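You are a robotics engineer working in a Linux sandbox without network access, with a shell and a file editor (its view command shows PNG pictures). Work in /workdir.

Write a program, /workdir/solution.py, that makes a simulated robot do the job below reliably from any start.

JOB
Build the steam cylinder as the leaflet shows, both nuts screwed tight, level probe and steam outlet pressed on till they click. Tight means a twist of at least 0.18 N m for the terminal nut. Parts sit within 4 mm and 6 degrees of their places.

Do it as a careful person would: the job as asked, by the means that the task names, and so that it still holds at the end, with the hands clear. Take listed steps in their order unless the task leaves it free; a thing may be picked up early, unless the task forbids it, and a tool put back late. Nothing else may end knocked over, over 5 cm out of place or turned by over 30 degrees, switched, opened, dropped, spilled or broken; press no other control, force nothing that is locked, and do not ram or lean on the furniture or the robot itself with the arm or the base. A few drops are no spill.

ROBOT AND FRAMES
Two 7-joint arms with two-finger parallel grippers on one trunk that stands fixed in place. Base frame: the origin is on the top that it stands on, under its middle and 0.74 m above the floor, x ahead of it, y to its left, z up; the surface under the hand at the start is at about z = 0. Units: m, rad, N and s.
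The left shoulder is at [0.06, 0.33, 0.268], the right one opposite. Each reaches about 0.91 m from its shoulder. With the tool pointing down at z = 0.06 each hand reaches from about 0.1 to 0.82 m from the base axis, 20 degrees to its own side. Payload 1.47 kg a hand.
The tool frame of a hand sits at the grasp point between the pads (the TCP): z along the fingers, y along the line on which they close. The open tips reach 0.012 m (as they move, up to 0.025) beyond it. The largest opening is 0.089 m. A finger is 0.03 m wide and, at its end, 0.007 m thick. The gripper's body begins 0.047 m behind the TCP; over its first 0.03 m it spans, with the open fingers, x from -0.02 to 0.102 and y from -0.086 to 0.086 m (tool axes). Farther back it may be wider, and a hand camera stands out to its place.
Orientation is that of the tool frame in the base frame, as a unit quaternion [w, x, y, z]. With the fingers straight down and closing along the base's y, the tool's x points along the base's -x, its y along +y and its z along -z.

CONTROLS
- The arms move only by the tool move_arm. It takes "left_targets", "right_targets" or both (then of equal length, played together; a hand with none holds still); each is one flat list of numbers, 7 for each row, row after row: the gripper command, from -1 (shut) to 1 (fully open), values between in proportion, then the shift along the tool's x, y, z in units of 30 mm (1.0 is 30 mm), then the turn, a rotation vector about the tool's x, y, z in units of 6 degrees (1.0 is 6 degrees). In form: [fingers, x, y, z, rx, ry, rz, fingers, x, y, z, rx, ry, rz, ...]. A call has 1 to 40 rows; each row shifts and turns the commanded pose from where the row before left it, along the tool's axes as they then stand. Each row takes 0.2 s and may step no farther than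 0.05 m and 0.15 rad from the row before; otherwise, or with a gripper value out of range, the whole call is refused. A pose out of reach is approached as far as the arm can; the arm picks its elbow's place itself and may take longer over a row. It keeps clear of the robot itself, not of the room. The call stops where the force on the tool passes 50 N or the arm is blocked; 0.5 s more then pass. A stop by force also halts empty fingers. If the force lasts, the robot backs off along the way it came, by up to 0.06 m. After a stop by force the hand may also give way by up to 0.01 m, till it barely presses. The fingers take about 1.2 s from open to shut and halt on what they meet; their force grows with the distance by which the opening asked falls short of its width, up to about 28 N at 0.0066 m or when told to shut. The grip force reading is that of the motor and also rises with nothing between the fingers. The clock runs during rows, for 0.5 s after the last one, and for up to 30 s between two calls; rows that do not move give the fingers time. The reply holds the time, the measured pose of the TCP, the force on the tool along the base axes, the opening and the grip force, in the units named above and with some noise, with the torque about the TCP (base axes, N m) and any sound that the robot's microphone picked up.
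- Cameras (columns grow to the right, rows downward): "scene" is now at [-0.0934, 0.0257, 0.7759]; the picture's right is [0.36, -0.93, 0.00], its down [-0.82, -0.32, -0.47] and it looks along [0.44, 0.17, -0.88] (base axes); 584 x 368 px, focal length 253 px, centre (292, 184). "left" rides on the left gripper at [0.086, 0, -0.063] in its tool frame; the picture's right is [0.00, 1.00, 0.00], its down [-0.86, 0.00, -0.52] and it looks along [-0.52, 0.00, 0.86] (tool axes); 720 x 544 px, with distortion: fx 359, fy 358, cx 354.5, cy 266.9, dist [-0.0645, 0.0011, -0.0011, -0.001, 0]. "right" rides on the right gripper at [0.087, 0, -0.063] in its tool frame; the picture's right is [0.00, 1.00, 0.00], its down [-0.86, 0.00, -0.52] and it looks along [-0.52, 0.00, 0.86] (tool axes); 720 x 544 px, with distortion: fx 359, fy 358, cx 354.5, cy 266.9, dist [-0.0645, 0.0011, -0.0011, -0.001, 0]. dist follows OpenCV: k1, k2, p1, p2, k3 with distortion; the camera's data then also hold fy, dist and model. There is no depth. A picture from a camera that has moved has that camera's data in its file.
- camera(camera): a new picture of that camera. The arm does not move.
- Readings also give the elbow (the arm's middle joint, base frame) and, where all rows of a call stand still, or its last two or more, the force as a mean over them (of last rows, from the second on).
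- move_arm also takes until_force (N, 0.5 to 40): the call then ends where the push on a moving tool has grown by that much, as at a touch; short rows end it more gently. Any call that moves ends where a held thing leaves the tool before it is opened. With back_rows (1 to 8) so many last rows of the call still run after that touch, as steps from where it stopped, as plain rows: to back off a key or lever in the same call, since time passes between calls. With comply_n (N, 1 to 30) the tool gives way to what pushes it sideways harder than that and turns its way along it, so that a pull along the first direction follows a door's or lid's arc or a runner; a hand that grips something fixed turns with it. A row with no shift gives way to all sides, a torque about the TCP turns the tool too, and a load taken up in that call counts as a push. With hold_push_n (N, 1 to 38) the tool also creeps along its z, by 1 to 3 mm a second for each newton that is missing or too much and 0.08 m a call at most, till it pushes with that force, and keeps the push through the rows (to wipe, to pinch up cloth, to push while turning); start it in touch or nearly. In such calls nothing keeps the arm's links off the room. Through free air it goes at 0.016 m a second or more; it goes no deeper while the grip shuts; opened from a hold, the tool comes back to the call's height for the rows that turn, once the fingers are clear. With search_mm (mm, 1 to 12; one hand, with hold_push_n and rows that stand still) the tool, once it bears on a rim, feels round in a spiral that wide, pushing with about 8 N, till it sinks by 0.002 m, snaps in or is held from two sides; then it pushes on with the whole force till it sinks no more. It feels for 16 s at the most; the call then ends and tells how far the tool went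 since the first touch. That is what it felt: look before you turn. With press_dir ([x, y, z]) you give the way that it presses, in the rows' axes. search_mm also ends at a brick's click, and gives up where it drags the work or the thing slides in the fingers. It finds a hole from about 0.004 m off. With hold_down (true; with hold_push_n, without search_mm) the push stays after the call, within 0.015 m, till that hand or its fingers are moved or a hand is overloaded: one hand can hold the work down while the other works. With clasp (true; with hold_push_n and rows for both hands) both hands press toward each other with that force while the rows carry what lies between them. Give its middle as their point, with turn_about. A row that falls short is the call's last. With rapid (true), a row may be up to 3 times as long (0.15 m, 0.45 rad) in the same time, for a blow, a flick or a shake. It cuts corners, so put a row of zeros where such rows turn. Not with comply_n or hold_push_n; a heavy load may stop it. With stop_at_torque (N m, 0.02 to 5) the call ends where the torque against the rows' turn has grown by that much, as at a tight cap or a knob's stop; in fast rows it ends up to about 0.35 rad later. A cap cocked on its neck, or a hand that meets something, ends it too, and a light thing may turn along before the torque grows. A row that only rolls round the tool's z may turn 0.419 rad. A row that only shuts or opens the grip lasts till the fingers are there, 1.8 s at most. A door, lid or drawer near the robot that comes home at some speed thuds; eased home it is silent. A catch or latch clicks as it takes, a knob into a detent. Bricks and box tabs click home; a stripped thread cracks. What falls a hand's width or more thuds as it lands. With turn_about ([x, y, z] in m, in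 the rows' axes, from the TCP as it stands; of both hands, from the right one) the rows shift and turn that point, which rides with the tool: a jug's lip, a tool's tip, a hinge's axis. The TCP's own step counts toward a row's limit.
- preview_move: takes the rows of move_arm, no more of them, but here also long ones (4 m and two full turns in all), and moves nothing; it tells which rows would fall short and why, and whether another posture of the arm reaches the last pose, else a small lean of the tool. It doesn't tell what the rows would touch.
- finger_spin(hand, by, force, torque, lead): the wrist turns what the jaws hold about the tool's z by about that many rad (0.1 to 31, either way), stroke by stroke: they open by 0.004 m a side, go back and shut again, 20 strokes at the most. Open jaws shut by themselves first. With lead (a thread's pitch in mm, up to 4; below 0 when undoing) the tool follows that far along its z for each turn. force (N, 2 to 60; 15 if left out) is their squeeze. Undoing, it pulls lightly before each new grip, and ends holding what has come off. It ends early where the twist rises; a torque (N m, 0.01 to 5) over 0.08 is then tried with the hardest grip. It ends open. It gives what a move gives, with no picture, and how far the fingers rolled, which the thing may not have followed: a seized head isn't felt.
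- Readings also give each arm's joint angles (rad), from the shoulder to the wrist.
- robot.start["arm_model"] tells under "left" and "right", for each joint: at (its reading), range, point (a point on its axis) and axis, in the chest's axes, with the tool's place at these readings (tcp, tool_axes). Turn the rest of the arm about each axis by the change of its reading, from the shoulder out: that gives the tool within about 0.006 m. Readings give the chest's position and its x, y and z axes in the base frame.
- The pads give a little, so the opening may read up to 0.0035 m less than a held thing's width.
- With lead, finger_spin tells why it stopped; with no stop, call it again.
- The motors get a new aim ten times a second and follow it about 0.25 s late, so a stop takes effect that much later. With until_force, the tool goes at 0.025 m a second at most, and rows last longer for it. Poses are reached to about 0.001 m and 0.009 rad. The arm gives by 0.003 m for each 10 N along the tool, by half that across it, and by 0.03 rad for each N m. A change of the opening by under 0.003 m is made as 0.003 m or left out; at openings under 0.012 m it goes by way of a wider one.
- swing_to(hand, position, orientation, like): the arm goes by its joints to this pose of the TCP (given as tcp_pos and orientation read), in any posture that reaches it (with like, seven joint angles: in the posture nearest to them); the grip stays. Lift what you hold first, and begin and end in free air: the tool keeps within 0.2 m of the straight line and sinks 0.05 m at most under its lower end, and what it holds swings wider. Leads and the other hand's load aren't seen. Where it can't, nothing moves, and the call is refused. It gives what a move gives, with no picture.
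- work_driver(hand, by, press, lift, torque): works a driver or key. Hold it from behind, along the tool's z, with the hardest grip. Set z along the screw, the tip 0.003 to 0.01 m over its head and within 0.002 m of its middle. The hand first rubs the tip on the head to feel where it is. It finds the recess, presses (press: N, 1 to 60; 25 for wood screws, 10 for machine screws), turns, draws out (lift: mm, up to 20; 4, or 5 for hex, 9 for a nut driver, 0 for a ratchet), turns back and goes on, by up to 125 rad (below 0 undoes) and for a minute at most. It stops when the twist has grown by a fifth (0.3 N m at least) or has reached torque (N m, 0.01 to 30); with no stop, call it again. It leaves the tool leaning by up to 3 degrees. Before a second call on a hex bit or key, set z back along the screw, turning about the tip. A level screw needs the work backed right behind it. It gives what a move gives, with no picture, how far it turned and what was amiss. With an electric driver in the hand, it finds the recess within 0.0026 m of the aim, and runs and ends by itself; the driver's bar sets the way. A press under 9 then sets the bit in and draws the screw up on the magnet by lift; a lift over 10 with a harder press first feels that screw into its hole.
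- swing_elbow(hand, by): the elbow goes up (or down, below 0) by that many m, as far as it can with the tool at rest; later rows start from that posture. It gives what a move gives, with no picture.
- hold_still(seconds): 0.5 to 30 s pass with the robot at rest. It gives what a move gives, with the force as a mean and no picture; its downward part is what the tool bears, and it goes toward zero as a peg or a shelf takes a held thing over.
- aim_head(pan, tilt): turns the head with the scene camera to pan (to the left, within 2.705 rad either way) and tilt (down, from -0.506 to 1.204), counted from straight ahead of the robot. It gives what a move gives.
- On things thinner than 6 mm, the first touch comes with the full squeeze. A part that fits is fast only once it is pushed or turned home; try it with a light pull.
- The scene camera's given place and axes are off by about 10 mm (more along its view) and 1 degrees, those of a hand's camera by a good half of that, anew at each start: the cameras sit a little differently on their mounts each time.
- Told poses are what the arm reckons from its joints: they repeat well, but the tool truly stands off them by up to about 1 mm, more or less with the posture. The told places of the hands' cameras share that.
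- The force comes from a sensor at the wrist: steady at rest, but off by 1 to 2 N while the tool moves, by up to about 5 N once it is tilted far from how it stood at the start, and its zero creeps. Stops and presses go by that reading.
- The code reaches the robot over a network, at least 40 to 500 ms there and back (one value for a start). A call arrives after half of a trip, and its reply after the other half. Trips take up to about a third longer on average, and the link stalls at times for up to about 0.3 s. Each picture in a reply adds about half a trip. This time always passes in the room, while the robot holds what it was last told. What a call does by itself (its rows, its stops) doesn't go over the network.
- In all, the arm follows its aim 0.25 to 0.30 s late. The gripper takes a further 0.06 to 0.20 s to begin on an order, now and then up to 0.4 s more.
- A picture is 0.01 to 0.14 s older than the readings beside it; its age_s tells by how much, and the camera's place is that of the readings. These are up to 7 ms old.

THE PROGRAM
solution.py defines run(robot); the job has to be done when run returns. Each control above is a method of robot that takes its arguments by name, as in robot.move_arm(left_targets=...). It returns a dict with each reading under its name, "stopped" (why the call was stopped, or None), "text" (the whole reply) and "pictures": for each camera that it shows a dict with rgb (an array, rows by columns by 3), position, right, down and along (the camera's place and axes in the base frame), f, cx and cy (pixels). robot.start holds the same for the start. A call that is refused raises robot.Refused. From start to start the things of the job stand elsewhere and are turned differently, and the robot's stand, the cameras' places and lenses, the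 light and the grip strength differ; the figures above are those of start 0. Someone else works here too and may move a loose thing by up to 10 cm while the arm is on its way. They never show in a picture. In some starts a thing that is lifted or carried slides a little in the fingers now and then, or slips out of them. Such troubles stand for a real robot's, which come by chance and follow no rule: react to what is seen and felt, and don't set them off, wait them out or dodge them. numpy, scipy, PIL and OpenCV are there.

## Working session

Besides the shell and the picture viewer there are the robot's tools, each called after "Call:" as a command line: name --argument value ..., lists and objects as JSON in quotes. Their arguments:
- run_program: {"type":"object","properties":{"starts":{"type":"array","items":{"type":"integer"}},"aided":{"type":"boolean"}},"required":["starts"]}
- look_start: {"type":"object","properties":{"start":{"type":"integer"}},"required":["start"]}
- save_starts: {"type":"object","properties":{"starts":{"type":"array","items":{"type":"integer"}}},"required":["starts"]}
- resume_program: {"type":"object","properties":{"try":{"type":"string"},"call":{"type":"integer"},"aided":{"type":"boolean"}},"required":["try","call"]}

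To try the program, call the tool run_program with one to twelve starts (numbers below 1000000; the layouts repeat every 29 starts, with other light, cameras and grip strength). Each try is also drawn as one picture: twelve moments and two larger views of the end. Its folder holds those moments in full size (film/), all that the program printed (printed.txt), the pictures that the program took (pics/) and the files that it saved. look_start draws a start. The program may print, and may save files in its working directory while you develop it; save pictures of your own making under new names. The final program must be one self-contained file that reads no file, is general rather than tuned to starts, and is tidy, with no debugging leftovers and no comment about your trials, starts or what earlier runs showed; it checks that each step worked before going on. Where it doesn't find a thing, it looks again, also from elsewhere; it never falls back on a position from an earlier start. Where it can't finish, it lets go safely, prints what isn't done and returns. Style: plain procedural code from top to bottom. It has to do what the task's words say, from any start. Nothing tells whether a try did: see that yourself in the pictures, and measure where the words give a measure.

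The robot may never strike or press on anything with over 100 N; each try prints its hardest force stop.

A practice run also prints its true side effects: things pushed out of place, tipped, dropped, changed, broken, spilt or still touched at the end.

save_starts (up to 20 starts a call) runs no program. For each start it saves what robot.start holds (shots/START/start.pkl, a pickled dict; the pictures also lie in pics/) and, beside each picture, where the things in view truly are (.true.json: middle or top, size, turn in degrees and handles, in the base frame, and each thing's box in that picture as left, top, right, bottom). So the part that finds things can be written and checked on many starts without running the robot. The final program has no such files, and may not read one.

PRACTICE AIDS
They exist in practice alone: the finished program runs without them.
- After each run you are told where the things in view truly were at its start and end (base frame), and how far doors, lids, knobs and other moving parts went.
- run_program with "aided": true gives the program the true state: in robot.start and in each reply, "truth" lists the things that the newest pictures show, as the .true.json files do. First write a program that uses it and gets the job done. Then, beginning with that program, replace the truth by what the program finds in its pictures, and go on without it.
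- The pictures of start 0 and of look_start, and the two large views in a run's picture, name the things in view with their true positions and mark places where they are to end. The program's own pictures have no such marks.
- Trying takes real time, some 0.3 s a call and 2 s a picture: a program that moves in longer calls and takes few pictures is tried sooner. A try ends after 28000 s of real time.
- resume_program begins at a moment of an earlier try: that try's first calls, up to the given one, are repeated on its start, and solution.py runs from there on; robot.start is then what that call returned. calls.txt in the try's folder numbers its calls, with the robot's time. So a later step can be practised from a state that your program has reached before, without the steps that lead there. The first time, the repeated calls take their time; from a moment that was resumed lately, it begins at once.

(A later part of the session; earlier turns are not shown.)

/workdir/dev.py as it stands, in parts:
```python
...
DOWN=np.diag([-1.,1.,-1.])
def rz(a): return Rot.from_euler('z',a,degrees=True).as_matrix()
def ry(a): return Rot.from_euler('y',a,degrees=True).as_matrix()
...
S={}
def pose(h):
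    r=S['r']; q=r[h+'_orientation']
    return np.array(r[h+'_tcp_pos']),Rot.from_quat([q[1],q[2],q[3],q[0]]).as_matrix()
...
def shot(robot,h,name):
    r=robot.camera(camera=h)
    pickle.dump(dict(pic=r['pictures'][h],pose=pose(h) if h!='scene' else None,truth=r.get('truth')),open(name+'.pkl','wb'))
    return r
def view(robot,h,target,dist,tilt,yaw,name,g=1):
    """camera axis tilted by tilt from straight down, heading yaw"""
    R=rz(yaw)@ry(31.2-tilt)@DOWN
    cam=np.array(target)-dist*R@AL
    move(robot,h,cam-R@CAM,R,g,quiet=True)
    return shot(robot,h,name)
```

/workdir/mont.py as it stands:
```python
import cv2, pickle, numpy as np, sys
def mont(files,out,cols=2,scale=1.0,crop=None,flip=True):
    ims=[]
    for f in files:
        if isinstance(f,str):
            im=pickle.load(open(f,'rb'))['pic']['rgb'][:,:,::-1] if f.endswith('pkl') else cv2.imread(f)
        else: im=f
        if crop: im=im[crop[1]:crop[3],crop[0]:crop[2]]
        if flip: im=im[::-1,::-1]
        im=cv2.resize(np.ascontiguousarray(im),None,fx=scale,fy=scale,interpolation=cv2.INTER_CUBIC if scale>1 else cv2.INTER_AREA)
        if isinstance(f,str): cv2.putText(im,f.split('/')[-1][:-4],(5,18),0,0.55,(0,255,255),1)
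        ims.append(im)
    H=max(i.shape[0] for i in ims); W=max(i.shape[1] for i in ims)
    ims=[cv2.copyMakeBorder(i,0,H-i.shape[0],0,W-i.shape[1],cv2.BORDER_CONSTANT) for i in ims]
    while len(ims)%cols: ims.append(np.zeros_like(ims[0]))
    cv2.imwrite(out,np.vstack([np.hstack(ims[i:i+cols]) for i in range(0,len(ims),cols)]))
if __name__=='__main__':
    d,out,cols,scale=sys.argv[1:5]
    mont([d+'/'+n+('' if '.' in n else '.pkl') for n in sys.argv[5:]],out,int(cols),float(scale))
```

Call:
run_program --starts '[0]' --aided true

```text
start 0: the program ran to its end; ended at 37 s after 40 calls; force stops 0; side effects: none; picture: runs/007_start0/film.png
truly, at the start (base frame, m): tall strainer middle [0.457, -0.158, 0.066], turned 125.0 degrees; electrode middle [0.43, 0.018, 0.092], turned -90.0 degrees; electrode middle [0.43, -0.047, 0.092], turned -90.0 degrees; spacer bar middle [0.225, 0.18, 0.027], turned -90.0 degrees; rim gasket middle [0.27, 0.37, 0.025], turned -90.0 degrees; cylinder lid middle [0.44, 0.37, 0.024], turned -90.0 degrees; sealing washer middle [0.32, 0.02, 0.024], turned -90.0 degrees; sealing washer middle [0.32, -0.04, 0.024], turned -90.0 degrees; terminal nut middle [0.197, 0.081, 0.019], turned -178.0 degrees; terminal nut middle [0.278, -0.028, 0.019], turned -131.0 degrees; level probe middle [0.197, -0.082, 0.02], turned 41.0 degrees; steam outlet middle [0.209, -0.143, 0.027], turned 124.0 degrees; cylinder shell middle [0.355, 0.18, 0.081], turned -90.0 degrees; cylinder kit board middle [0.355, 0.18, 0.024], turned -90.0 degrees; blue work t-shirt middle [0.358, -0.358, 0.048], its own corners (two of the hem, then the upper outer ends) [[0.349, -0.265, 0.009], [0.377, -0.369, 0.006], [0.228, -0.278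, 0.016], [0.417, -0.289, 0.005]], the middle of its top edge [0.325, -0.467, 0.009], 12% lying open; cylinder leaflet middle [0.642, 0.385, 0.133], turned -90.0 degrees
truly, at the end (base frame, m): tall strainer middle [0.457, -0.158, 0.066], turned 125.0 degrees; electrode middle [0.43, 0.018, 0.092], turned -90.0 degrees; electrode middle [0.43, -0.047, 0.092], turned -90.0 degrees; spacer bar middle [0.225, 0.18, 0.027], turned -90.0 degrees; rim gasket middle [0.27, 0.37, 0.025], turned -90.0 degrees; cylinder lid middle [0.44, 0.37, 0.024], turned -90.0 degrees; sealing washer middle [0.32, 0.02, 0.024], turned -90.0 degrees; sealing washer middle [0.32, -0.04, 0.024], turned -90.0 degrees; terminal nut middle [0.197, 0.081, 0.019], turned -178.0 degrees; terminal nut middle [0.278, -0.028, 0.019], turned -131.0 degrees; level probe middle [0.197, -0.082, 0.02], turned 41.0 degrees; steam outlet middle [0.209, -0.143, 0.027], turned 124.0 degrees; cylinder shell middle [0.355, 0.18, 0.081], turned -90.0 degrees; cylinder kit board middle [0.355, 0.18, 0.024], turned -90.0 degrees; blue work t-shirt middle [0.358, -0.358, 0.048], its own corners (two of the hem, then the upper outer ends) [[0.349, -0.265, 0.009], [0.377, -0.369, 0.006], [0.228, -0.278, 0.016], [0.417, -0.289, 0.005]], the middle of its top edge [0.325, -0.467, 0.009], 12% lying open; white laundry tote middle [0.335, -0.366, 0.038], turned -180.0 degrees
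3, 0.018, 0.092], 'size': [0.014, 0.06, 0.16], 'yaw': -90.0, 'tilt': 1, 'foot_top_z': [0.012, 0.172]}, {'name': 'electrode', 'centre': [0.43, -0.047, 0.092], 'size': [0.014, 0.06, 0.16], 'yaw': -90.0, 'tilt': 1, 'foot_top_z': [0.012, 0.172]}, {'name': 'spacer bar', 'centre': [0.225, 0.18, 0.027], 'size': [0.126, 0.026, 0.01], 'yaw': -90.0, 'tilt': 0, 'foot_top_z': [0.022, 0.032]}, {'name': 'rim gasket', 'centre': [0.27, 0.37, 0.025], 'size': [0.151, 0.151, 0.005], 'yaw': -90.0, 'tilt': 0, 'foot_top_z': [0.022, 0.027]}, {'name': 'cylinder lid', 'centre': [0.44, 0.37, 0.024], 'size': [0.151, 0.151, 0.024], 'yaw': -90.0, 'tilt': 0, 'foot_top_z': [0.012, 0.036]}, {'name': 'sealing washer', 'centre': [0.32, 0.02, 0.024], 'size': [0.024, 0.024, 0.005], 'yaw': -90.0, 'tilt': 0, 'foot_top_z': [0.021, 0.026]}, {'name': 'sealing washer', 'centre': [0.32, -0.04, 0.024], 'size': [0.024, 0.024, 0.005], 'yaw': -90.0, 'tilt': 0, 'foot_top_z': [0.021, 0.026]}, {'name': 'terminal nut', 'centre': [0.197, 0.081, 0.019], 'size': [0.026, 0.026, 0.014], 'yaw': -178.0, 'tilt': 0, 'foot_top_z': [0.012, 0.026]}, {'name': 'terminal nut', 'centre': [0.278, -0.028, 0.019], 'size': [0.026, 0.026, 0.014], 'yaw': -131.0, 'tilt': 0, 'foot_top_z': [0.012, 0.026]}, {'name': 'level probe', 'centre': [0.197, -0.082, 0.02], 'size': [0.016, 0.016, 0.056], 'yaw': 41.0, 'tilt': 90, 'foot_top_z': [0.01, 0.029]}, {'name': 'steam outlet', 'centre': [0.209, -0.143, 0.027], 'size': [0.034, 0.032, 0.046], 'yaw': 124.0, 'tilt': 101, 'foot_top_z': [0.007, 0.047]}, {'name': 'cylinder shell', 'centre': [0.355, 0.18, 0.081], 'size': [0.161, 0.161, 0.137], 'yaw': -90.0, 'tilt': 0, 'foot_top_z': [0.012, 0.149]}, {'name': 'cylinder kit board', 'centre': [0.355, 0.18, 0.024], 'size': [0.84, 0.34, 0.048], 'yaw': -90.0, 'tilt':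 0, 'foot_top_z': [0.0, 0.048]}, {'name': 'blue work t-shirt', 'centre': [0.358, -0.358, 0.048], 'corners': [[0.21, -0.294, 0.011], [0.257, -0.443, 0.006], [0.433, -0.422, 0.065], [0.429, -0.268, 0.008]], 'top_z': 0.148, 'own_corners': [[0.349, -0.265, 0.009], [0.377, -0.369, 0.006], [0.228, -0.278, 0.016], [0.417, -0.289, 0.005]], 'lies_open': 0.12, 'neck': [0.325, -0.467, 0.009]}, {'name': 'white laundry tote', 'centre': [0.335, -0.366, 0.038], 'size': [0.29, 0.212, 0.075], 'yaw': -180.0, 'tilt': 0, 'foot_top_z': [0.0, 0.075]}], 'pictures': {}}
[{'name': 'tall strainer', 'centre': [0.457, -0.158, 0.066], 'size': [0.03, 0.03, 0.108], 'yaw': 125.0, 'tilt': 0, 'foot_top_z': [0.012, 0.12]}]
```

```bash
cd /workdir; sed "s/'truth'.*//" runs/007_start0/printed.txt | cut -c1-600 | head -34
```

```text
right 5 p [354.4   0.5 249.7] err [-0.6  0.5 -0.3] [-0.11  0.   -0.11] None F [0.1, 0.1, -0.1] w 0.0889 0.1 t 1.9
[1, 0, 0, 0, 0, 0, 0] 1 [0.3546, 0.0001, 0.25] [0.001, -0.001, 1.0, 0.001] 0.0889 0.0 [0.0, -0.1, -0.1] 2.9
[1, 0, 0, 0, 0, 0, 0] 1 [0.3546, 0.0001, 0.25] [0.001, -0.001, 1.0, 0.001] 0.0889 0.0 [0.1, 0.2, 0.1] 3.9
[1, 0.01, 0, 0, 0, 0, 0] 1 [0.3546, 0.0001, 0.25] [0.001, -0.001, 1.0, 0.001] 0.0889 0.1 [0.1, 0.2, 0.4] 4.9
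[1, 0.01, 0, 0, 0, 0, 0] 1 [0.3546, 0.0001, 0.25] [0.001, -0.001, 1.0, 0.001] 0.0889 0.0 [-0.2, 0.2, 0.2] 5.9
[1, 0.01, 0, 0, 0, 0, 0] 1 [0.3536, -0.0003, 0.2501] [0.001, -0.001, 1.0, 0.001] 0.0889 0.0 [-0.1, 0.1, -0.1] 6.9
[1, 0.01, 0, 0, 0, 0, 0] 1 [0.3537, -0.0004, 0.25] [0.001, -0.001, 1.0, 0.001] 0.0889 0.1 [0.1, 0.0, 0.0] 7.9
[1, -0.01, 0, 0, 0, 0, 0] 1 [0.3537, -0.0004, 0.2501] [0.001, -0.001, 1.0, 0.001] 0.0889 0.1 [0.3, 0.1, 0.0] 8.9
[1, -0.01, 0, 0, 0, 0, 0] 1 [0.3537, -0.0004, 0.2501] [0.001, -0.001, 1.0, 0.001] 0.0889 0.2 [0.2, 0.2, 0.0] 9.9
[1, -0.01, 0, 0, 0, 0, 0] 1 [0.3547, 0.0001, 0.2499] [0.001, -0.001, 1.0, 0.001] 0.0889 0.2 [0.0, -0.1, 0.1] 10.9
[1, -0.01, 0, 0, 0, 0, 0] 1 [0.3546, 0.0001, 0.2499] [0.001, -0.001, 1.0, 0.001] 0.0889 0.0 [0.2, 0.1, 0.1] 11.9
[1, 0, 1, 0, 0, 0, 0] 1 [0.3548, 0.0304, 0.2498] [0.0, -0.001, 1.0, 0.0] 0.0889 0.1 [-0.3, 0.3, -0.4] 12.9
[1, 0, -1, 0, 0, 0, 0] 1 [0.3543, -0.0002, 0.2496] [0.001, -0.002, 1.0, 0.002] 0.0889 0.0 [-0.2, 0.3, 0.1] 13.9
[1, 0, 1, 0, 0, 0, 0] 1 [0.3549, 0.03, 0.2498] [0.001, -0.001, 1.0, 0.0] 0.0889 0.1 [-0.1, 0.2, 0.1] 14.8
[1, 0, -1, 0, 0, 0, 0] 1 [0.3549, -0.0003, 0.2497] [0.001, -0.001, 1.0, 0.002] 0.0889 0.0 [-0.2, 0.2, 0.0] 15.8
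right 1 p [3.551e+02 1.000e-01 2.498e+02] err [ 0.1  0.1 -0.2] [-0.11 -0.11 -0.11] None F [0.0, -0.1, -0.1] w 0.0889 0.0 t 16.8
right 1 p [3.550e+02 3.000e-01 2.507e+02] err [0.  0.3 0.7] [0.57 0.23 0.34] None F [-0.1, 0.0, 0.0] w 0.0889 0.1 t 17.8
right 1 p [355.1  -0.  249.4] err [ 0.1 -0.  -0.6] [-0.11 -0.11 -0.11] None F [0.0, 0.0, 0.0] w 0.0889 0.2 t 18.8
[0.5, 0, 0, 0, 0, 0, 0] 1 [0.3551, -0.0, 0.2495] [0.001, -0.001, 1.0, 0.001] 0.067 0.0 [0.1, -0.1, -0.3] 20.2
[0, 0, 0, 0, 0, 0, 0] 1 [0.3551, -0.0, 0.2494] [0.001, -0.001, 1.0, 0.001] 0.0446 0.0 [0.0, 0.0, -0.1] 22.0
[-0.5, 0, 0, 0, 0, 0, 0] 1 [0.3552, -0.0, 0.2494] [0.001, -0.001, 1.0, 0.001] 0.022 0.1 [0.1, 0.0, 0.0] 23.8
[-0.7, 0, 0, 0, 0, 0, 0] 1 [0.3552, -0.0, 0.2494] [0.001, -0.001, 1.0, 0.001] 0.013 0.1 [0.1, 0.0, -0.1] 25.6
[-0.8, 0, 0, 0, 0, 0, 0] 1 [0.3552, -0.0, 0.2493] [0.001, -0.001, 1.0, 0.001] 0.0079 0.0 [0.0, 0.3, -0.1] 27.2
[-0.9, 0, 0, 0, 0, 0, 0] 1 [0.3552, -0.0, 0.2493] [0.001, -0.001, 1.0, 0.001] 0.004 0.0 [0.0, 0.1, -0.2] 29.1
[-1, 0, 0, 0, 0, 0, 0] 1 [0.3552, -0.0, 0.2492] [0.001, -0.001, 1.0, 0.001] 0.0 22.8 [0.2, 0.1, -0.1] 30.7
[-0.8, 0, 0, 0, 0, 0, 0] 1 [0.3552, -0.0, 0.2492] [0.001, -0.001, 1.0, 0.001] 0.0101 0.1 [0.0, 0.2, -0.2] 32.5
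[-0.5, 0, 0, 0, 0, 0, 0] 1 [0.3552, -0.0, 0.2492] [0.001, -0.001, 1.0, 0.001] 0.022 0.1 [0.1, 0.0, -0.1] 34.3
[0.3552, -0.0, 0.2492]
{'stopped': None, 'text': "right hand would fall short: row 1 (row 1: the arm would meet the robot's body; short by 0.074 m and 0.0 rad; no clear posture reaches the last pose from here)", 'right hand would fall short': "row 1 (row 1: the arm would meet the robot's body; short by 0.074 m and 0.0 rad; no clear posture reaches the last pose from here)", 
{'stopped': None, 'text': 'every row is in reach', 'every row is in reach': '', 
{'stopped': None, 'text': 'every row is in reach', 'every row is in reach': '', 
[{'name': 'tall strainer', 'centre': [0.457, -0.158, 0.066], 'size': [0.03, 0.03, 0.108], 'yaw': 125.0, 'tilt': 0, 'foot_top_z': [0.012, 0.12]}]
```

```bash
cd /workdir; cat > dev2.py <<'E'
from dev import *
C={}
def H(yaw=0,lean=0): return rz(yaw)@ry(-lean)@DOWN
def gv(w): return float(np.clip(w/0.0889*2-1,-1,1))
def tip(w): return .012+np.sqrt(.055**2-(w/2-.009)**2)-.04204
G={'left':1,'right':1}
def init(robot):
    S['robot']=robot; S['r']=robot.start
    for h in G:
        C[h]=pose(h); G[h]=-1 if robot.start[h+'_grasp_force']>8 else gv(robot.start[h+'_gripper_width'])
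def say(h,tag):
    r=S['r']; p,R=pose(h)
    t=[l for l in r['text'].split('\n') if not l.startswith(('left_','right_','chest','head','time_s','left joints','right joints'))]
    print('%6.1f'%r['time_s'],tag,h[0],'p',np.round(p*1000,1).tolist(),'F',r[h+'_wrist_force'],'T',r[h+'_torque'],'w',r[h+'_gripper_width'],r[h+'_grasp_force'],' | '.join(t))
def go(h,p,R=None,step=.04,tag=None,extra=0,back=None,**kw):
    p0,R0=C[h]; p=np.array(p,float); R=R0 if R is None else R
    rv=Rot.from_matrix(R0.T@R).as_rotvec()
    n=int(max(1,np.ceil(np.linalg.norm(p-p0)/step),np.ceil(np.linalg.norm(rv)/0.14)))
    rows=[];Rk=R0
    for k in range(n):
        rows+=[G[h],*(Rk.T@(p-p0)/n/0.03),*(rv/n/np.radians(6))]
        Rk=Rk@Rot.from_rotvec(rv/n).as_matrix()
    rows+=[G[h],0,0,0,0,0,0]*extra
    S['r']=r=S['robot'].move_arm(**{h+'_targets':[float(x) for x in rows]},**kw)
    pm,Rm=pose(h); C[h]=(p,R)
    if r['stopped'] or np.linalg.norm(pm-p)>.0013 or 'hold_push_n' in kw or 'comply_n' in kw: C[h]=(pm,Rm)
    if tag or r['stopped']: say(h,tag)
    return r
def fine(h,p,R=None,tol=.0003,tag=None):
    p=np.array(p,float); R=C[h][1] if R is None else R
    go(h,p,R)
    for i in range(4):
        e=p-pose(h)[0]
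        if np.linalg.norm(e[:2])<tol: break
        go(h,C[h][0]+.7*e,R)
    if tag: say(h,tag)
def by(h,d,**kw): return go(h,C[h][0]+np.array(d,float),**kw)
def grip(h,w,tag=None):
    G[h]=gv(w); return by(h,[0,0,0],tag=tag)
def truth(*names,cam='scene'):
    r=S['robot'].camera(camera=cam)
    for t in r['truth']:
        if any(n in t['name'] for n in names): print('    TRUE',t['name'],t['centre'],'yaw',t['yaw'],'tilt',t['tilt'],t['foot_top_z'])
def snap(h,name): return shot(S['robot'],h,name)
E
cat > solution.py <<'E'
import sys; sys.path.insert(0,'/workdir')
from dev2 import *
def run(robot):
    init(robot); L='left';R='right'
    sx,sy=.355,.18
    go(L,[0.3,0.45,0.3],H(0))
    G[R]=gv(.035)
    go(R,[.457,-.158,.2],H(0)); fine(R,[.457,-.158,.126]); grip(R,0,'grip strainer')
    go(R,[.457,-.158,.31]); go(R,[sx,sy,.31],H(45)); snap(R,'s0'); fine(R,[sx,sy,.166]); snap(R,'s1')
    go(R,[sx,sy,.13],step=.004,until_force=4,tag='insert'); truth('strainer',cam=R)
    grip(R,.035); go(R,[sx,sy,.25]); truth('strainer',cam=R)
    for ey,ty in ((.018,.05),(-.047,-.05)):
        G[R]=gv(.03)
        go(R,[.43,ey,.25],H(0)); fine(R,[.43,ey,.16]); grip(R,0,'grip el')
        go(R,[.43,ey,.22],step=.01,tag='lift');go(R,[.43,ey,.35]); go(R,[sx,sy+ty,.35],H(0)); snap(R,'e0'); fine(R,[sx,sy+ty,.205]); snap(R,'e1')
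        go(R,[sx,sy+ty,.165],step=.004,until_force=4,tag='insert'); truth('electrode',cam=R)
        grip(R,.02); go(R,[sx,sy+ty,.26]); truth('electrode',cam=R)
    go(R,[.3,-.1,.3],H(0))
    G[L]=gv(.045)
    go(L,[.225,sy,.25],H(-90)); fine(L,[.225,sy,.046]); grip(L,0,'grip bar')
    go(L,[.225,sy,.25]); go(L,[sx,sy,.25]); fine(L,[sx,sy,.215]); snap(L,'b0');
    view(robot,R,[sx,sy,.17],.25,65,30,'b1',g=G[R]); C[R]=pose(R)
    go(L,[sx,sy,.17],step=.004,until_force=4,tag='insert'); snap(R,'b2')
    go(L,[sx,sy,.13],step=.004,until_force=4,tag='insert'); snap(R,'b3'); truth('bar','electrode','strainer',cam=L)
    grip(L,.04); go(L,[sx,sy,.26]); truth('bar','electrode','strainer',cam=L)
E
```

```text
(no output)
```

Call:
run_program --starts '[0]' --aided true

```text
start 0: the program ran to its end; ended at 112 s after 85 calls; force stops 5, the hardest at 69 N; side effects: none; picture: runs/008_start0/film.png
truly, at the start (base frame, m): tall strainer middle [0.457, -0.158, 0.066], turned 125.0 degrees; electrode middle [0.43, 0.018, 0.092], turned -90.0 degrees; electrode middle [0.43, -0.047, 0.092], turned -90.0 degrees; spacer bar middle [0.225, 0.18, 0.027], turned -90.0 degrees; rim gasket middle [0.27, 0.37, 0.025], turned -90.0 degrees; cylinder lid middle [0.44, 0.37, 0.024], turned -90.0 degrees; sealing washer middle [0.32, 0.02, 0.024], turned -90.0 degrees; sealing washer middle [0.32, -0.04, 0.024], turned -90.0 degrees; terminal nut middle [0.197, 0.081, 0.019], turned -178.0 degrees; terminal nut middle [0.278, -0.028, 0.019], turned -131.0 degrees; level probe middle [0.197, -0.082, 0.02], turned 41.0 degrees; steam outlet middle [0.209, -0.143, 0.027], turned 124.0 degrees; cylinder shell middle [0.355, 0.18, 0.081], turned -90.0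 degrees; cylinder kit board middle [0.355, 0.18, 0.024], turned -90.0 degrees; blue work t-shirt middle [0.358, -0.358, 0.048], its own corners (two of the hem, then the upper outer ends) [[0.349, -0.265, 0.009], [0.377, -0.369, 0.006], [0.228, -0.278, 0.016], [0.417, -0.289, 0.005]], the middle of its top edge [0.325, -0.467, 0.009], 12% lying open; cylinder leaflet middle [0.642, 0.385, 0.133], turned -90.0 degrees
truly, at the end (base frame, m): tall strainer middle [0.356, 0.18, 0.078], turned 170.0 degrees; electrode middle [0.355, 0.229, 0.104], turned -90.0 degrees; electrode middle [0.356, 0.129, 0.104], turned -90.0 degrees; spacer bar middle [0.225, 0.18, 0.027], turned -90.0 degrees; rim gasket middle [0.27, 0.37, 0.025], turned -90.0 degrees; cylinder lid middle [0.44, 0.37, 0.024], turned -90.0 degrees; sealing washer middle [0.32, 0.02, 0.024], turned -90.0 degrees; sealing washer middle [0.32, -0.04, 0.024], turned -90.0 degrees; terminal nut middle [0.197, 0.081, 0.019], turned -178.0 degrees; terminal nut middle [0.278, -0.028, 0.019], turned -131.0 degrees; level probe middle [0.197, -0.083, 0.02], turned 47.0 degrees; steam outlet middle [0.209, -0.143, 0.027], turned 124.0 degrees; cylinder shell middle [0.356, 0.179, 0.081], turned -90.0 degrees; cylinder kit board middle [0.355, 0.18, 0.024], turned -90.0 degrees; cylinder leaflet middle [0.642, 0.385, 0.133], turned -90.0 degrees
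top); the commanded pose is now the measured one
  91.2 None l p [226.0, 177.1, 113.8] F [-0.1, 0.1, 0.0] T [-0.02, -0.01, 0.01] w 0.0446 0.1 stops so far: 2, the hardest at 60 N | stopped in row 2 (left hand): the force on the tool passed its limit at 57 N (the readings are from after the stop); the commanded pose is now the measured one
  92.4 None l p [226.0, 177.2, 111.8] F [-0.3, -0.3, 0.1] T [0.05, -0.04, 0.01] w 0.0446 0.1 stops so far: 3, the hardest at 60 N | stopped in row 2 (left hand): the force on the tool passed its limit at 56 N (the readings are from after the stop); the commanded pose is now the measured one
  93.6 None l p [227.2, 176.8, 110.8] F [-1.0, 0.9, 2.1] T [-0.04, -0.14, 0.05] w 0.0446 0.1 stops so far: 4, the hardest at 60 N | stopped in row 2 (left hand): the force on the tool passed its limit at 56 N (the readings are from after the stop); the commanded pose is now the measured one
  94.7 None l p [225.2, 178.1, 107.4] F [-0.8, -0.4, -0.4] T [0.07, -0.09, 0.02] w 0.0446 0.0 stops so far: 5, the hardest at 69 N | stopped in row 2 (left hand): the force on the tool passed its limit at 69 N (the readings are from after the stop); the commanded pose is now the measured one
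  96.5 grip bar l p [226.6, 176.8, 109.4] F [-0.1, -0.1, 0.1] T [0.02, -0.04, 0.0] w 0.0 23.0 stops so far: 5, the hardest at 69 N
 105.9 insert l p [354.4, 179.5, 203.7] F [-0.2, -0.2, -0.1] T [0.04, -0.04, 0.01] w 0.0 22.5 left hand out of reach, approached as far as the arm can: row 4 (row 4: joint 2, 7 at its end (1 is at the shoulder); short by 0.005 m and 0.0 rad) | stops so far: 5, the hardest at 69 N
 107.7 insert l p [353.2, 178.1, 197.1] F [-0.3, -0.1, 0.0] T [0.02, -0.06, 0.01] w 0.0 22.3 left hand out of reach, approached as far as the arm can: row 3 (row 3: joint 2, 7 at its end (1 is at the shoulder); short by 0.005 m and 0.0 rad) | stops so far: 5, the hardest at 69 N
    TRUE tall strainer [0.356, 0.18, 0.078] yaw 170.0 tilt 0 [0.024, 0.132]
    TRUE electrode [0.355, 0.229, 0.104] yaw -90.0 tilt 0 [0.024, 0.184]
    TRUE electrode [0.356, 0.129, 0.104] yaw -90.0 tilt 0 [0.024, 0.184]
    TRUE spacer bar [0.225, 0.18, 0.027] yaw -90.0 tilt 0 [0.022, 0.032]
    TRUE tall strainer [0.356, 0.18, 0.078] yaw 170.0 tilt 0 [0.024, 0.132]
    TRUE electrode [0.355, 0.229, 0.104] yaw -90.0 tilt 0 [0.024, 0.184]
    TRUE electrode [0.356, 0.129, 0.104] yaw -90.0 tilt 0 [0.024, 0.184]
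    TRUE spacer bar [0.225, 0.18, 0.027] yaw -90.0 tilt 0 [0.022, 0.032]
```

```bash
cd /workdir; cut -c1-330 runs/008_start0/printed.txt | head -22; grep -c . runs/008_start0/calls.txt; sed -n 55,68p runs/008_start0/calls.txt | tr '\n' ';'; python3 mont.py runs/008_start0 v/a.png 3 0.8 s0 s1 e0 e1 b0 b1
```

```text
  11.3 grip strainer r p [457.3, -158.0, 125.8] F [0.1, -0.1, 0.0] T [0.0, 0.02, 0.0] w 0.013 28.3 
  25.0 insert r p [355.4, 181.2, 137.9] F [-0.2, -0.2, 0.7] T [0.0, -0.04, 0.0] w 0.013 28.2 stopped in row 9 (right hand): the force on the tool changed by as much as was asked; the commanded pose now lies on the row's line, as far along as the tool got
    TRUE tall strainer [0.355, 0.18, 0.078] yaw 170.0 tilt 0 [0.024, 0.132]
    TRUE tall strainer [0.355, 0.18, 0.078] yaw 170.0 tilt 0 [0.024, 0.132]
  35.1 grip el r p [430.2, 18.1, 159.4] F [0.1, 1.5, -0.1] T [0.19, 0.0, 0.02] w 0.0058 27.0 
  37.3 lift r p [429.5, 17.5, 220.7] F [0.2, -0.1, -1.5] T [0.01, 0.03, 0.01] w 0.0058 27.1 
  50.5 insert r p [354.9, 230.4, 171.5] F [-0.1, 0.2, 0.1] T [0.03, -0.04, 0.0] w 0.0058 27.0 stopped in row 10 (right hand): the force on the tool changed by as much as was asked; the commanded pose now lies on the row's line, as far along as the tool got
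    TRUE electrode [0.355, 0.23, 0.104] yaw -90.0 tilt 0 [0.024, 0.184]
    TRUE electrode [0.43, -0.047, 0.092] yaw -90.0 tilt 1 [0.012, 0.172]
    TRUE electrode [0.355, 0.232, 0.104] yaw -90.0 tilt 2 [0.024, 0.184]
    TRUE electrode [0.43, -0.047, 0.092] yaw -90.0 tilt 1 [0.012, 0.172]
  63.8 grip el r p [429.6, -46.2, 159.9] F [-0.3, 1.1, -0.2] T [0.17, -0.05, 0.03] w 0.0058 27.2 
  65.8 lift r p [430.0, -47.6, 220.0] F [0.0, 0.1, -1.5] T [-0.01, -0.02, -0.01] w 0.0058 27.0 
  78.6 insert r p [355.4, 130.2, 172.1] F [-0.7, 0.2, 0.3] T [0.07, 0.01, 0.02] w 0.0058 27.3 stopped in row 10 (right hand): the force on the tool changed by as much as was asked; the commanded pose now lies on the row's line, as far along as the tool got
    TRUE electrode [0.355, 0.232, 0.104] yaw -90.0 tilt 2 [0.024, 0.184]
    TRUE electrode [0.356, 0.13, 0.104] yaw -90.0 tilt 0 [0.024, 0.184]
    TRUE electrode [0.355, 0.232, 0.104] yaw -90.0 tilt 2 [0.024, 0.184]
    TRUE electrode [0.355, 0.132, 0.104] yaw -90.0 tilt 2 [0.024, 0.184]
  90.0 None l p [225.4, 177.5, 115.6] F [-0.4, 0.3, 0.8] T [-0.03, -0.06, 0.01] w 0.0446 0.0 stops so far: 1, the hardest at 60 N | stopped in row 6 (left hand): the force on the tool passed its limit at 60 N (the readings are from after the stop); the commanded pose is now the measured one
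  91.2 None l p [226.0, 177.1, 113.8] F [-0.1, 0.1, 0.0] T [-0.02, -0.01, 0.01] w 0.0446 0.1 stops so far: 2, the hardest at 60 N | stopped in row 2 (left hand): the force on the tool passed its limit at 57 N (the readings are from after the stop); the commanded pose is now the measured one
  92.4 None l p [226.0, 177.2, 111.8] F [-0.3, -0.3, 0.1] T [0.05, -0.04, 0.01] w 0.0446 0.1 stops so far: 3, the hardest at 60 N | stopped in row 2 (left hand): the force on the tool passed its limit at 56 N (the readings are from after the stop); the commanded pose is now the measured one
  93.6 None l p [227.2, 176.8, 110.8] F [-1.0, 0.9, 2.1] T [-0.04, -0.14, 0.05] w 0.0446 0.1 stops so far: 4, the hardest at 60 N | stopped in row 2 (left hand): the force on the tool passed its limit at 56 N (the readings are from after the stop); the commanded pose is now the measured one
85
55 73.3 s move_arm;56 74.3 s move_arm;57 75.3 s move_arm;58 75.6 s camera;59 78.6 s move_arm;60 78.9 s camera;61 80.2 s move_arm;62 81.6 s move_arm;63 81.9 s camera;64 84.8 s move_arm;65 88.1 s move_arm;66 90.0 s move_arm;67 91.2 s move_arm;68 92.4 s move_arm;
```

View /workdir/v/a.png

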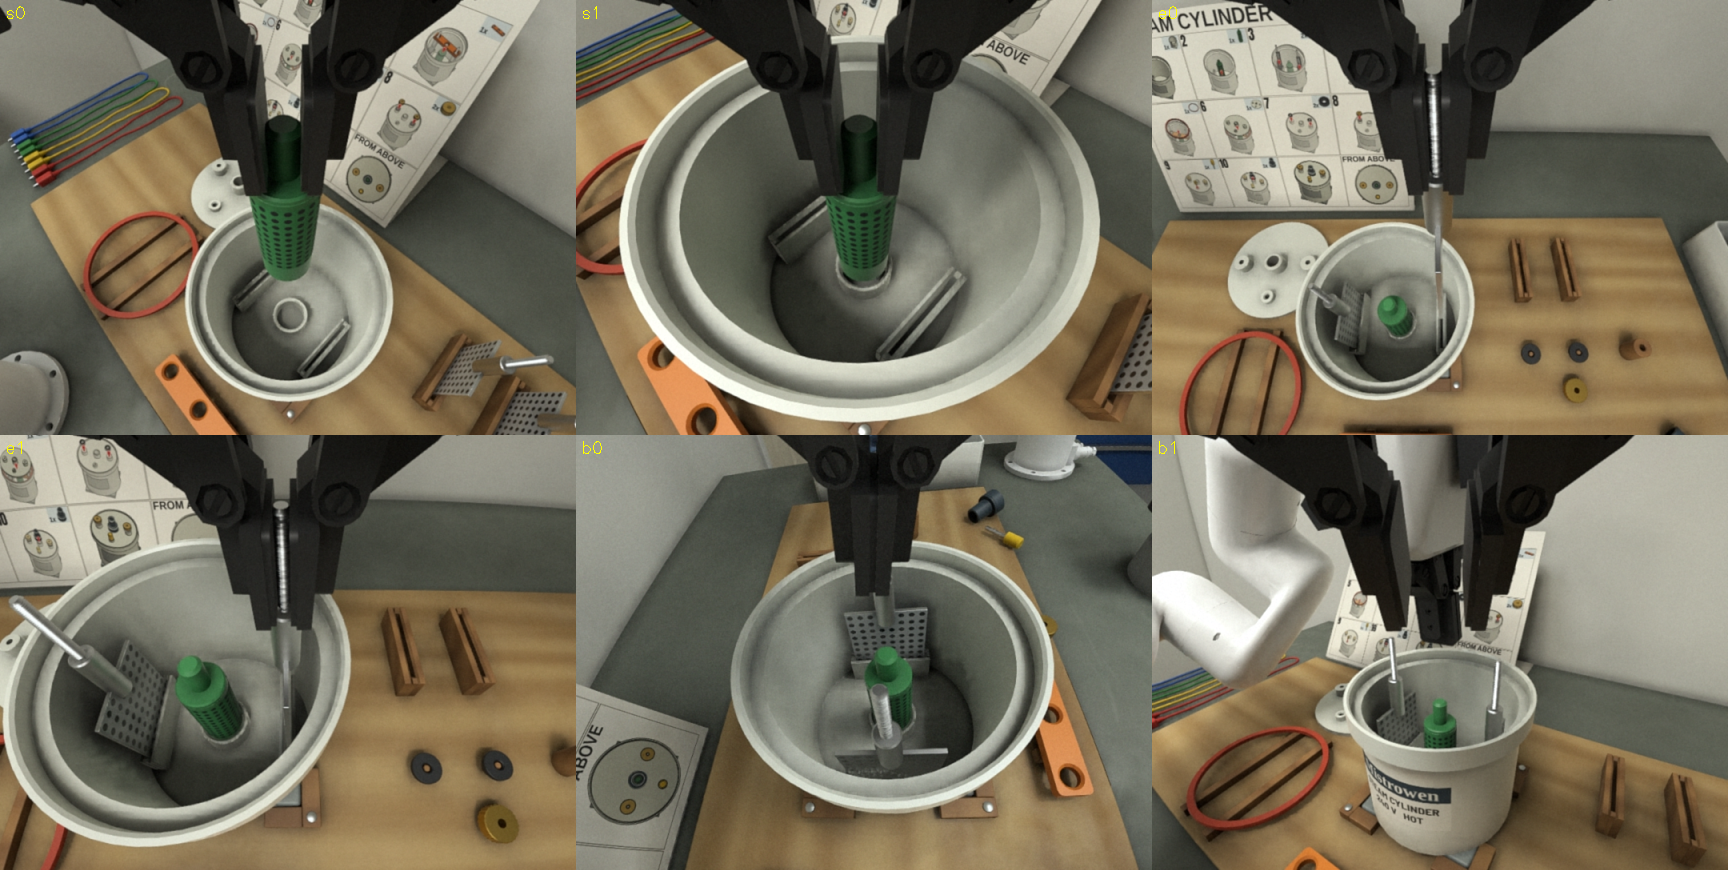

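View /workdir/runs/008_start0/film.png

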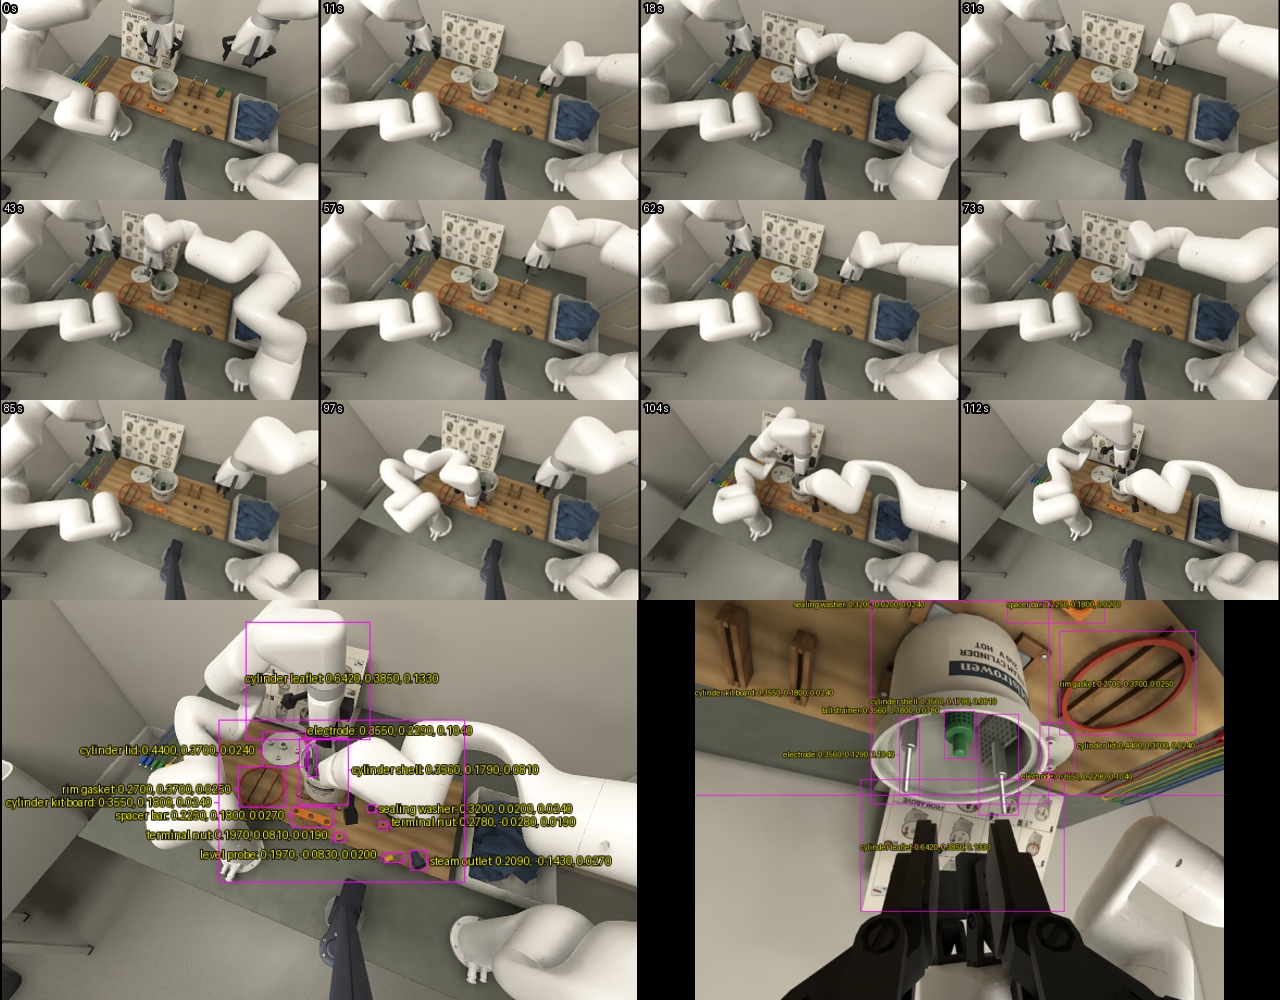

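```bash
cd /workdir
sed -i "s/def say(h,tag):/import builtins\ndef print(*a): builtins.print(*a,file=open('log.txt','a'))\ndef say(h,tag):/" dev2.py
sed -i "s/' | '.join(t))/' | '.join(t).replace('the force on the tool changed by as much as was asked; the commanded pose now lies on the row\\\\'s line, as far along as the tool got','TOUCH'))/" dev2.py
cat > solution.py <<'E'
import sys; sys.path.insert(0,'/workdir')
from dev2 import *
def watch(h,t,d,tilt,yaw):
    R=H(yaw,tilt-31.2); go(h,np.array(t)-d*R@AL-R@CAM,R)
def run(robot):
    init(robot); L='left';R='right'
    sx,sy=.355,.18
    G[L]=gv(.045)
    Rb=H(90,-30); g=np.array([.225,sy+.045,.0285])-.017*Rb[:,2]
    go(L,g-.2*Rb[:,2],Rb);go(L,g-.03*Rb[:,2]); snap(L,'p0'); go(L,g,step=.01,until_force=5,tag='at bar'); grip(L,0,'grip bar'); snap(L,'p1')
    by(L,[0,0,.04]); by(L,[-.01,.1,.0]); spot=np.array([sx,sy+.345,0])
    go(L,[g[0]+.13,g[1]+.345,g[2]+.04]); by(L,[0,0,-.06],step=.005,until_force=4,tag='set'); grip(L,.045); by(L,[0,0,.05]); truth('bar',cam=L)
    go(L,spot+[0,0,.1],H(90)); fine(L,spot+[0,0,.039]); grip(L,0,'regrip'); by(L,[0,0,.22])
    go(L,[sx,sy,.25]); fine(L,[sx,sy+.004,.215]); snap(L,'b0');
    G[R]=1; watch(R,[sx,sy,.17],.22,60,20); snap(R,'b1')
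    go(L,[sx,sy+.004,.175],step=.004,until_force=4,tag='insert'); snap(R,'b2')
    go(L,[sx,sy+.003,.13],step=.004,until_force=4,tag='insert'); snap(R,'b3'); snap(L,'b4'); truth('bar','electrode','strainer',cam=L)
    grip(L,.04); go(L,[sx,sy,.26]); truth('bar','electrode','strainer',cam=L); snap(L,'b5')
    # gasket
    G[L]=gv(.025)
    gp=np.array([.27,.37+.072,.0])
    go(L,gp+[0,0,.26],H(0)); fine(L,gp+[0,0,.022+.0248+.0005]); snap(L,'g0'); grip(L,0,'grip gasket'); by(L,[0,0,.03],step=.01,tag='lift'); snap(L,'g1'); truth('gasket',cam=L)
    by(L,[0,0,.17]); truth('gasket',cam=L); go(L,[sx,sy+.072,.24]); snap(L,'g2'); snap(R,'g3'); truth('gasket',cam=L)
    fine(L,[sx,sy+.072,.185]); by(L,[0,0,-.02],step=.004,until_force=4,tag='insert'); snap(R,'g4');truth('gasket',cam=L)
    grip(L,.02); snap(R,'g5'); by(L,[0,0,.07]); truth('gasket',cam=L); snap(R,'g6')
E
```

```text
(no output)
```

Call:
resume_program --try "008_start0" --call 64 --aided true

```text
start 0: the program ran to its end; ended at 166 s after 63 calls; force stops 1, the hardest at 50 N; side effects: none; picture: runs/009_start0/film.png
truly, at the start (base frame, m): tall strainer middle [0.457, -0.158, 0.066], turned 125.0 degrees; electrode middle [0.43, 0.018, 0.092], turned -90.0 degrees; electrode middle [0.43, -0.047, 0.092], turned -90.0 degrees; spacer bar middle [0.225, 0.18, 0.027], turned -90.0 degrees; rim gasket middle [0.27, 0.37, 0.025], turned -90.0 degrees; cylinder lid middle [0.44, 0.37, 0.024], turned -90.0 degrees; sealing washer middle [0.32, 0.02, 0.024], turned -90.0 degrees; sealing washer middle [0.32, -0.04, 0.024], turned -90.0 degrees; terminal nut middle [0.197, 0.081, 0.019], turned -178.0 degrees; terminal nut middle [0.278, -0.028, 0.019], turned -131.0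 degrees; level probe middle [0.197, -0.082, 0.02], turned 41.0 degrees; steam outlet middle [0.209, -0.143, 0.027], turned 124.0 degrees; cylinder shell middle [0.355, 0.18, 0.081], turned -90.0 degrees; cylinder kit board middle [0.355, 0.18, 0.024], turned -90.0 degrees; blue work t-shirt middle [0.358, -0.358, 0.048], its own corners (two of the hem, then the upper outer ends) [[0.349, -0.265, 0.009], [0.377, -0.369, 0.006], [0.228, -0.278, 0.016], [0.417, -0.289, 0.005]], the middle of its top edge [0.325, -0.467, 0.009], 12% lying open; cylinder leaflet middle [0.642, 0.385, 0.133], turned -90.0 degrees
truly, at the end (base frame, m): tall strainer middle [0.355, 0.179, 0.078], turned 168.0 degrees; electrode middle [0.355, 0.227, 0.104], turned -90.0 degrees; electrode middle [0.355, 0.129, 0.104], turned -90.0 degrees; spacer bar middle [0.225, 0.18, 0.027], turned -90.0 degrees; rim gasket middle [0.355, 0.179, 0.14], turned -90.0 degrees; cylinder lid middle [0.44, 0.37, 0.024], turned -90.0 degrees; sealing washer middle [0.32, 0.02, 0.024], turned -90.0 degrees; sealing washer middle [0.32, -0.04, 0.024], turned -90.0 degrees; terminal nut middle [0.197, 0.081, 0.019], turned -178.0 degrees; terminal nut middle [0.278, -0.028, 0.019], turned -131.0 degrees; level probe middle [0.197, -0.082, 0.02], turned 47.0 degrees; steam outlet middle [0.209, -0.143, 0.027], turned 124.0 degrees; cylinder shell middle [0.355, 0.179, 0.081], turned -90.0 degrees; cylinder kit board middle [0.355, 0.18, 0.024], turned -90.0 degrees; cylinder leaflet middle [0.642, 0.385, 0.133], turned -90.0 degrees
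```

```bash
cd /workdir; cut -c1-290 runs/009_start0/log.txt | sed 's/stops so far[^|]*//' | grep -v "TRUE \(tall\|elec\)"; python3 mont.py runs/009_start0 v/a.png 4 0.6 p0 p1 b3 b4 g0 g1 g2 g3 g4 g5 g6
```

```text
  91.4 at bar l p [225.1, 255.9, 81.5] F [0.3, 0.0, 0.1] T [0.0, 0.02, -0.01] w 0.0446 0.0 left hand out of reach, approached as far as the arm can: row 1 (row 1: the arm would meet the robot's body; short by 0.009 m and 0.0 rad)
  93.5 grip bar l p [225.1, 255.9, 81.5] F [0.1, 0.0, 0.1] T [0.0, 0.0, 0.0] w 0.0 22.2 
 102.9 set l p [354.6, 578.2, 40.9] F [-0.2, 0.0, 0.5] T [0.0, 0.01, 0.0] w 0.0 22.5 stopped in row 11 (left hand): TOUCH
    TRUE spacer bar [0.225, 0.18, 0.027] yaw -90.0 tilt 0 [0.022, 0.032]
 114.8 regrip l p [354.4, 524.8, 38.4] F [-0.3, 0.1, 0.0] T [-0.01, -0.05, 0.0] w 0.0 22.5 
 132.6 insert l p [354.5, 184.4, 175.5] F [-0.2, -0.1, 0.0] T [0.02, -0.04, 0.01] w 0.0 22.3 
 135.2 insert l p [355.4, 184.4, 156.3] F [-0.2, 0.1, 0.2] T [-0.01, -0.03, 0.01] w 0.0 22.9 stopped in row 7 (left hand): TOUCH
    TRUE spacer bar [0.225, 0.18, 0.027] yaw -90.0 tilt 0 [0.022, 0.032]
    TRUE spacer bar [0.225, 0.18, 0.027] yaw -90.0 tilt 0 [0.022, 0.032]
 148.4 grip gasket l p [269.9, 442.1, 47.3] F [-0.1, -0.1, -0.1] T [-0.02, -0.02, 0.01] w 0.0083 27.3 
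 149.8 lift l p [269.9, 441.9, 77.3] F [-0.1, 0.0, -0.2] T [0.02, -0.03, 0.0] w 0.0083 28.1 
    TRUE rim gasket [0.27, 0.37, 0.054] yaw -90.0 tilt 0 [0.052, 0.057]
    TRUE rim gasket [0.271, 0.37, 0.224] yaw -90.0 tilt 0 [0.222, 0.227]
    TRUE rim gasket [0.357, 0.181, 0.217] yaw -90.0 tilt 0 [0.214, 0.219]
 157.2 None l p [355.1, 252.4, 201.2] F [0.1, -0.1, 0.0] T [0.03, 0.0, 0.0] w 0.0083 27.4 | stopped in row 2 (left hand): the force on the tool passed its limit at 50 N (the readings are from after the stop); the commanded pose is now the measured one
 160.9 insert l p [355.2, 251.8, 174.3] F [-0.4, 0.1, 0.9] T [0.02, 0.0, 0.01] w 0.0083 27.7 | stopped in row 5 (left hand): TOUCH
    TRUE rim gasket [0.355, 0.18, 0.151] yaw -90.0 tilt 0 [0.148, 0.154]
    TRUE rim gasket [0.355, 0.179, 0.14] yaw -90.0 tilt 0 [0.137, 0.142]
```

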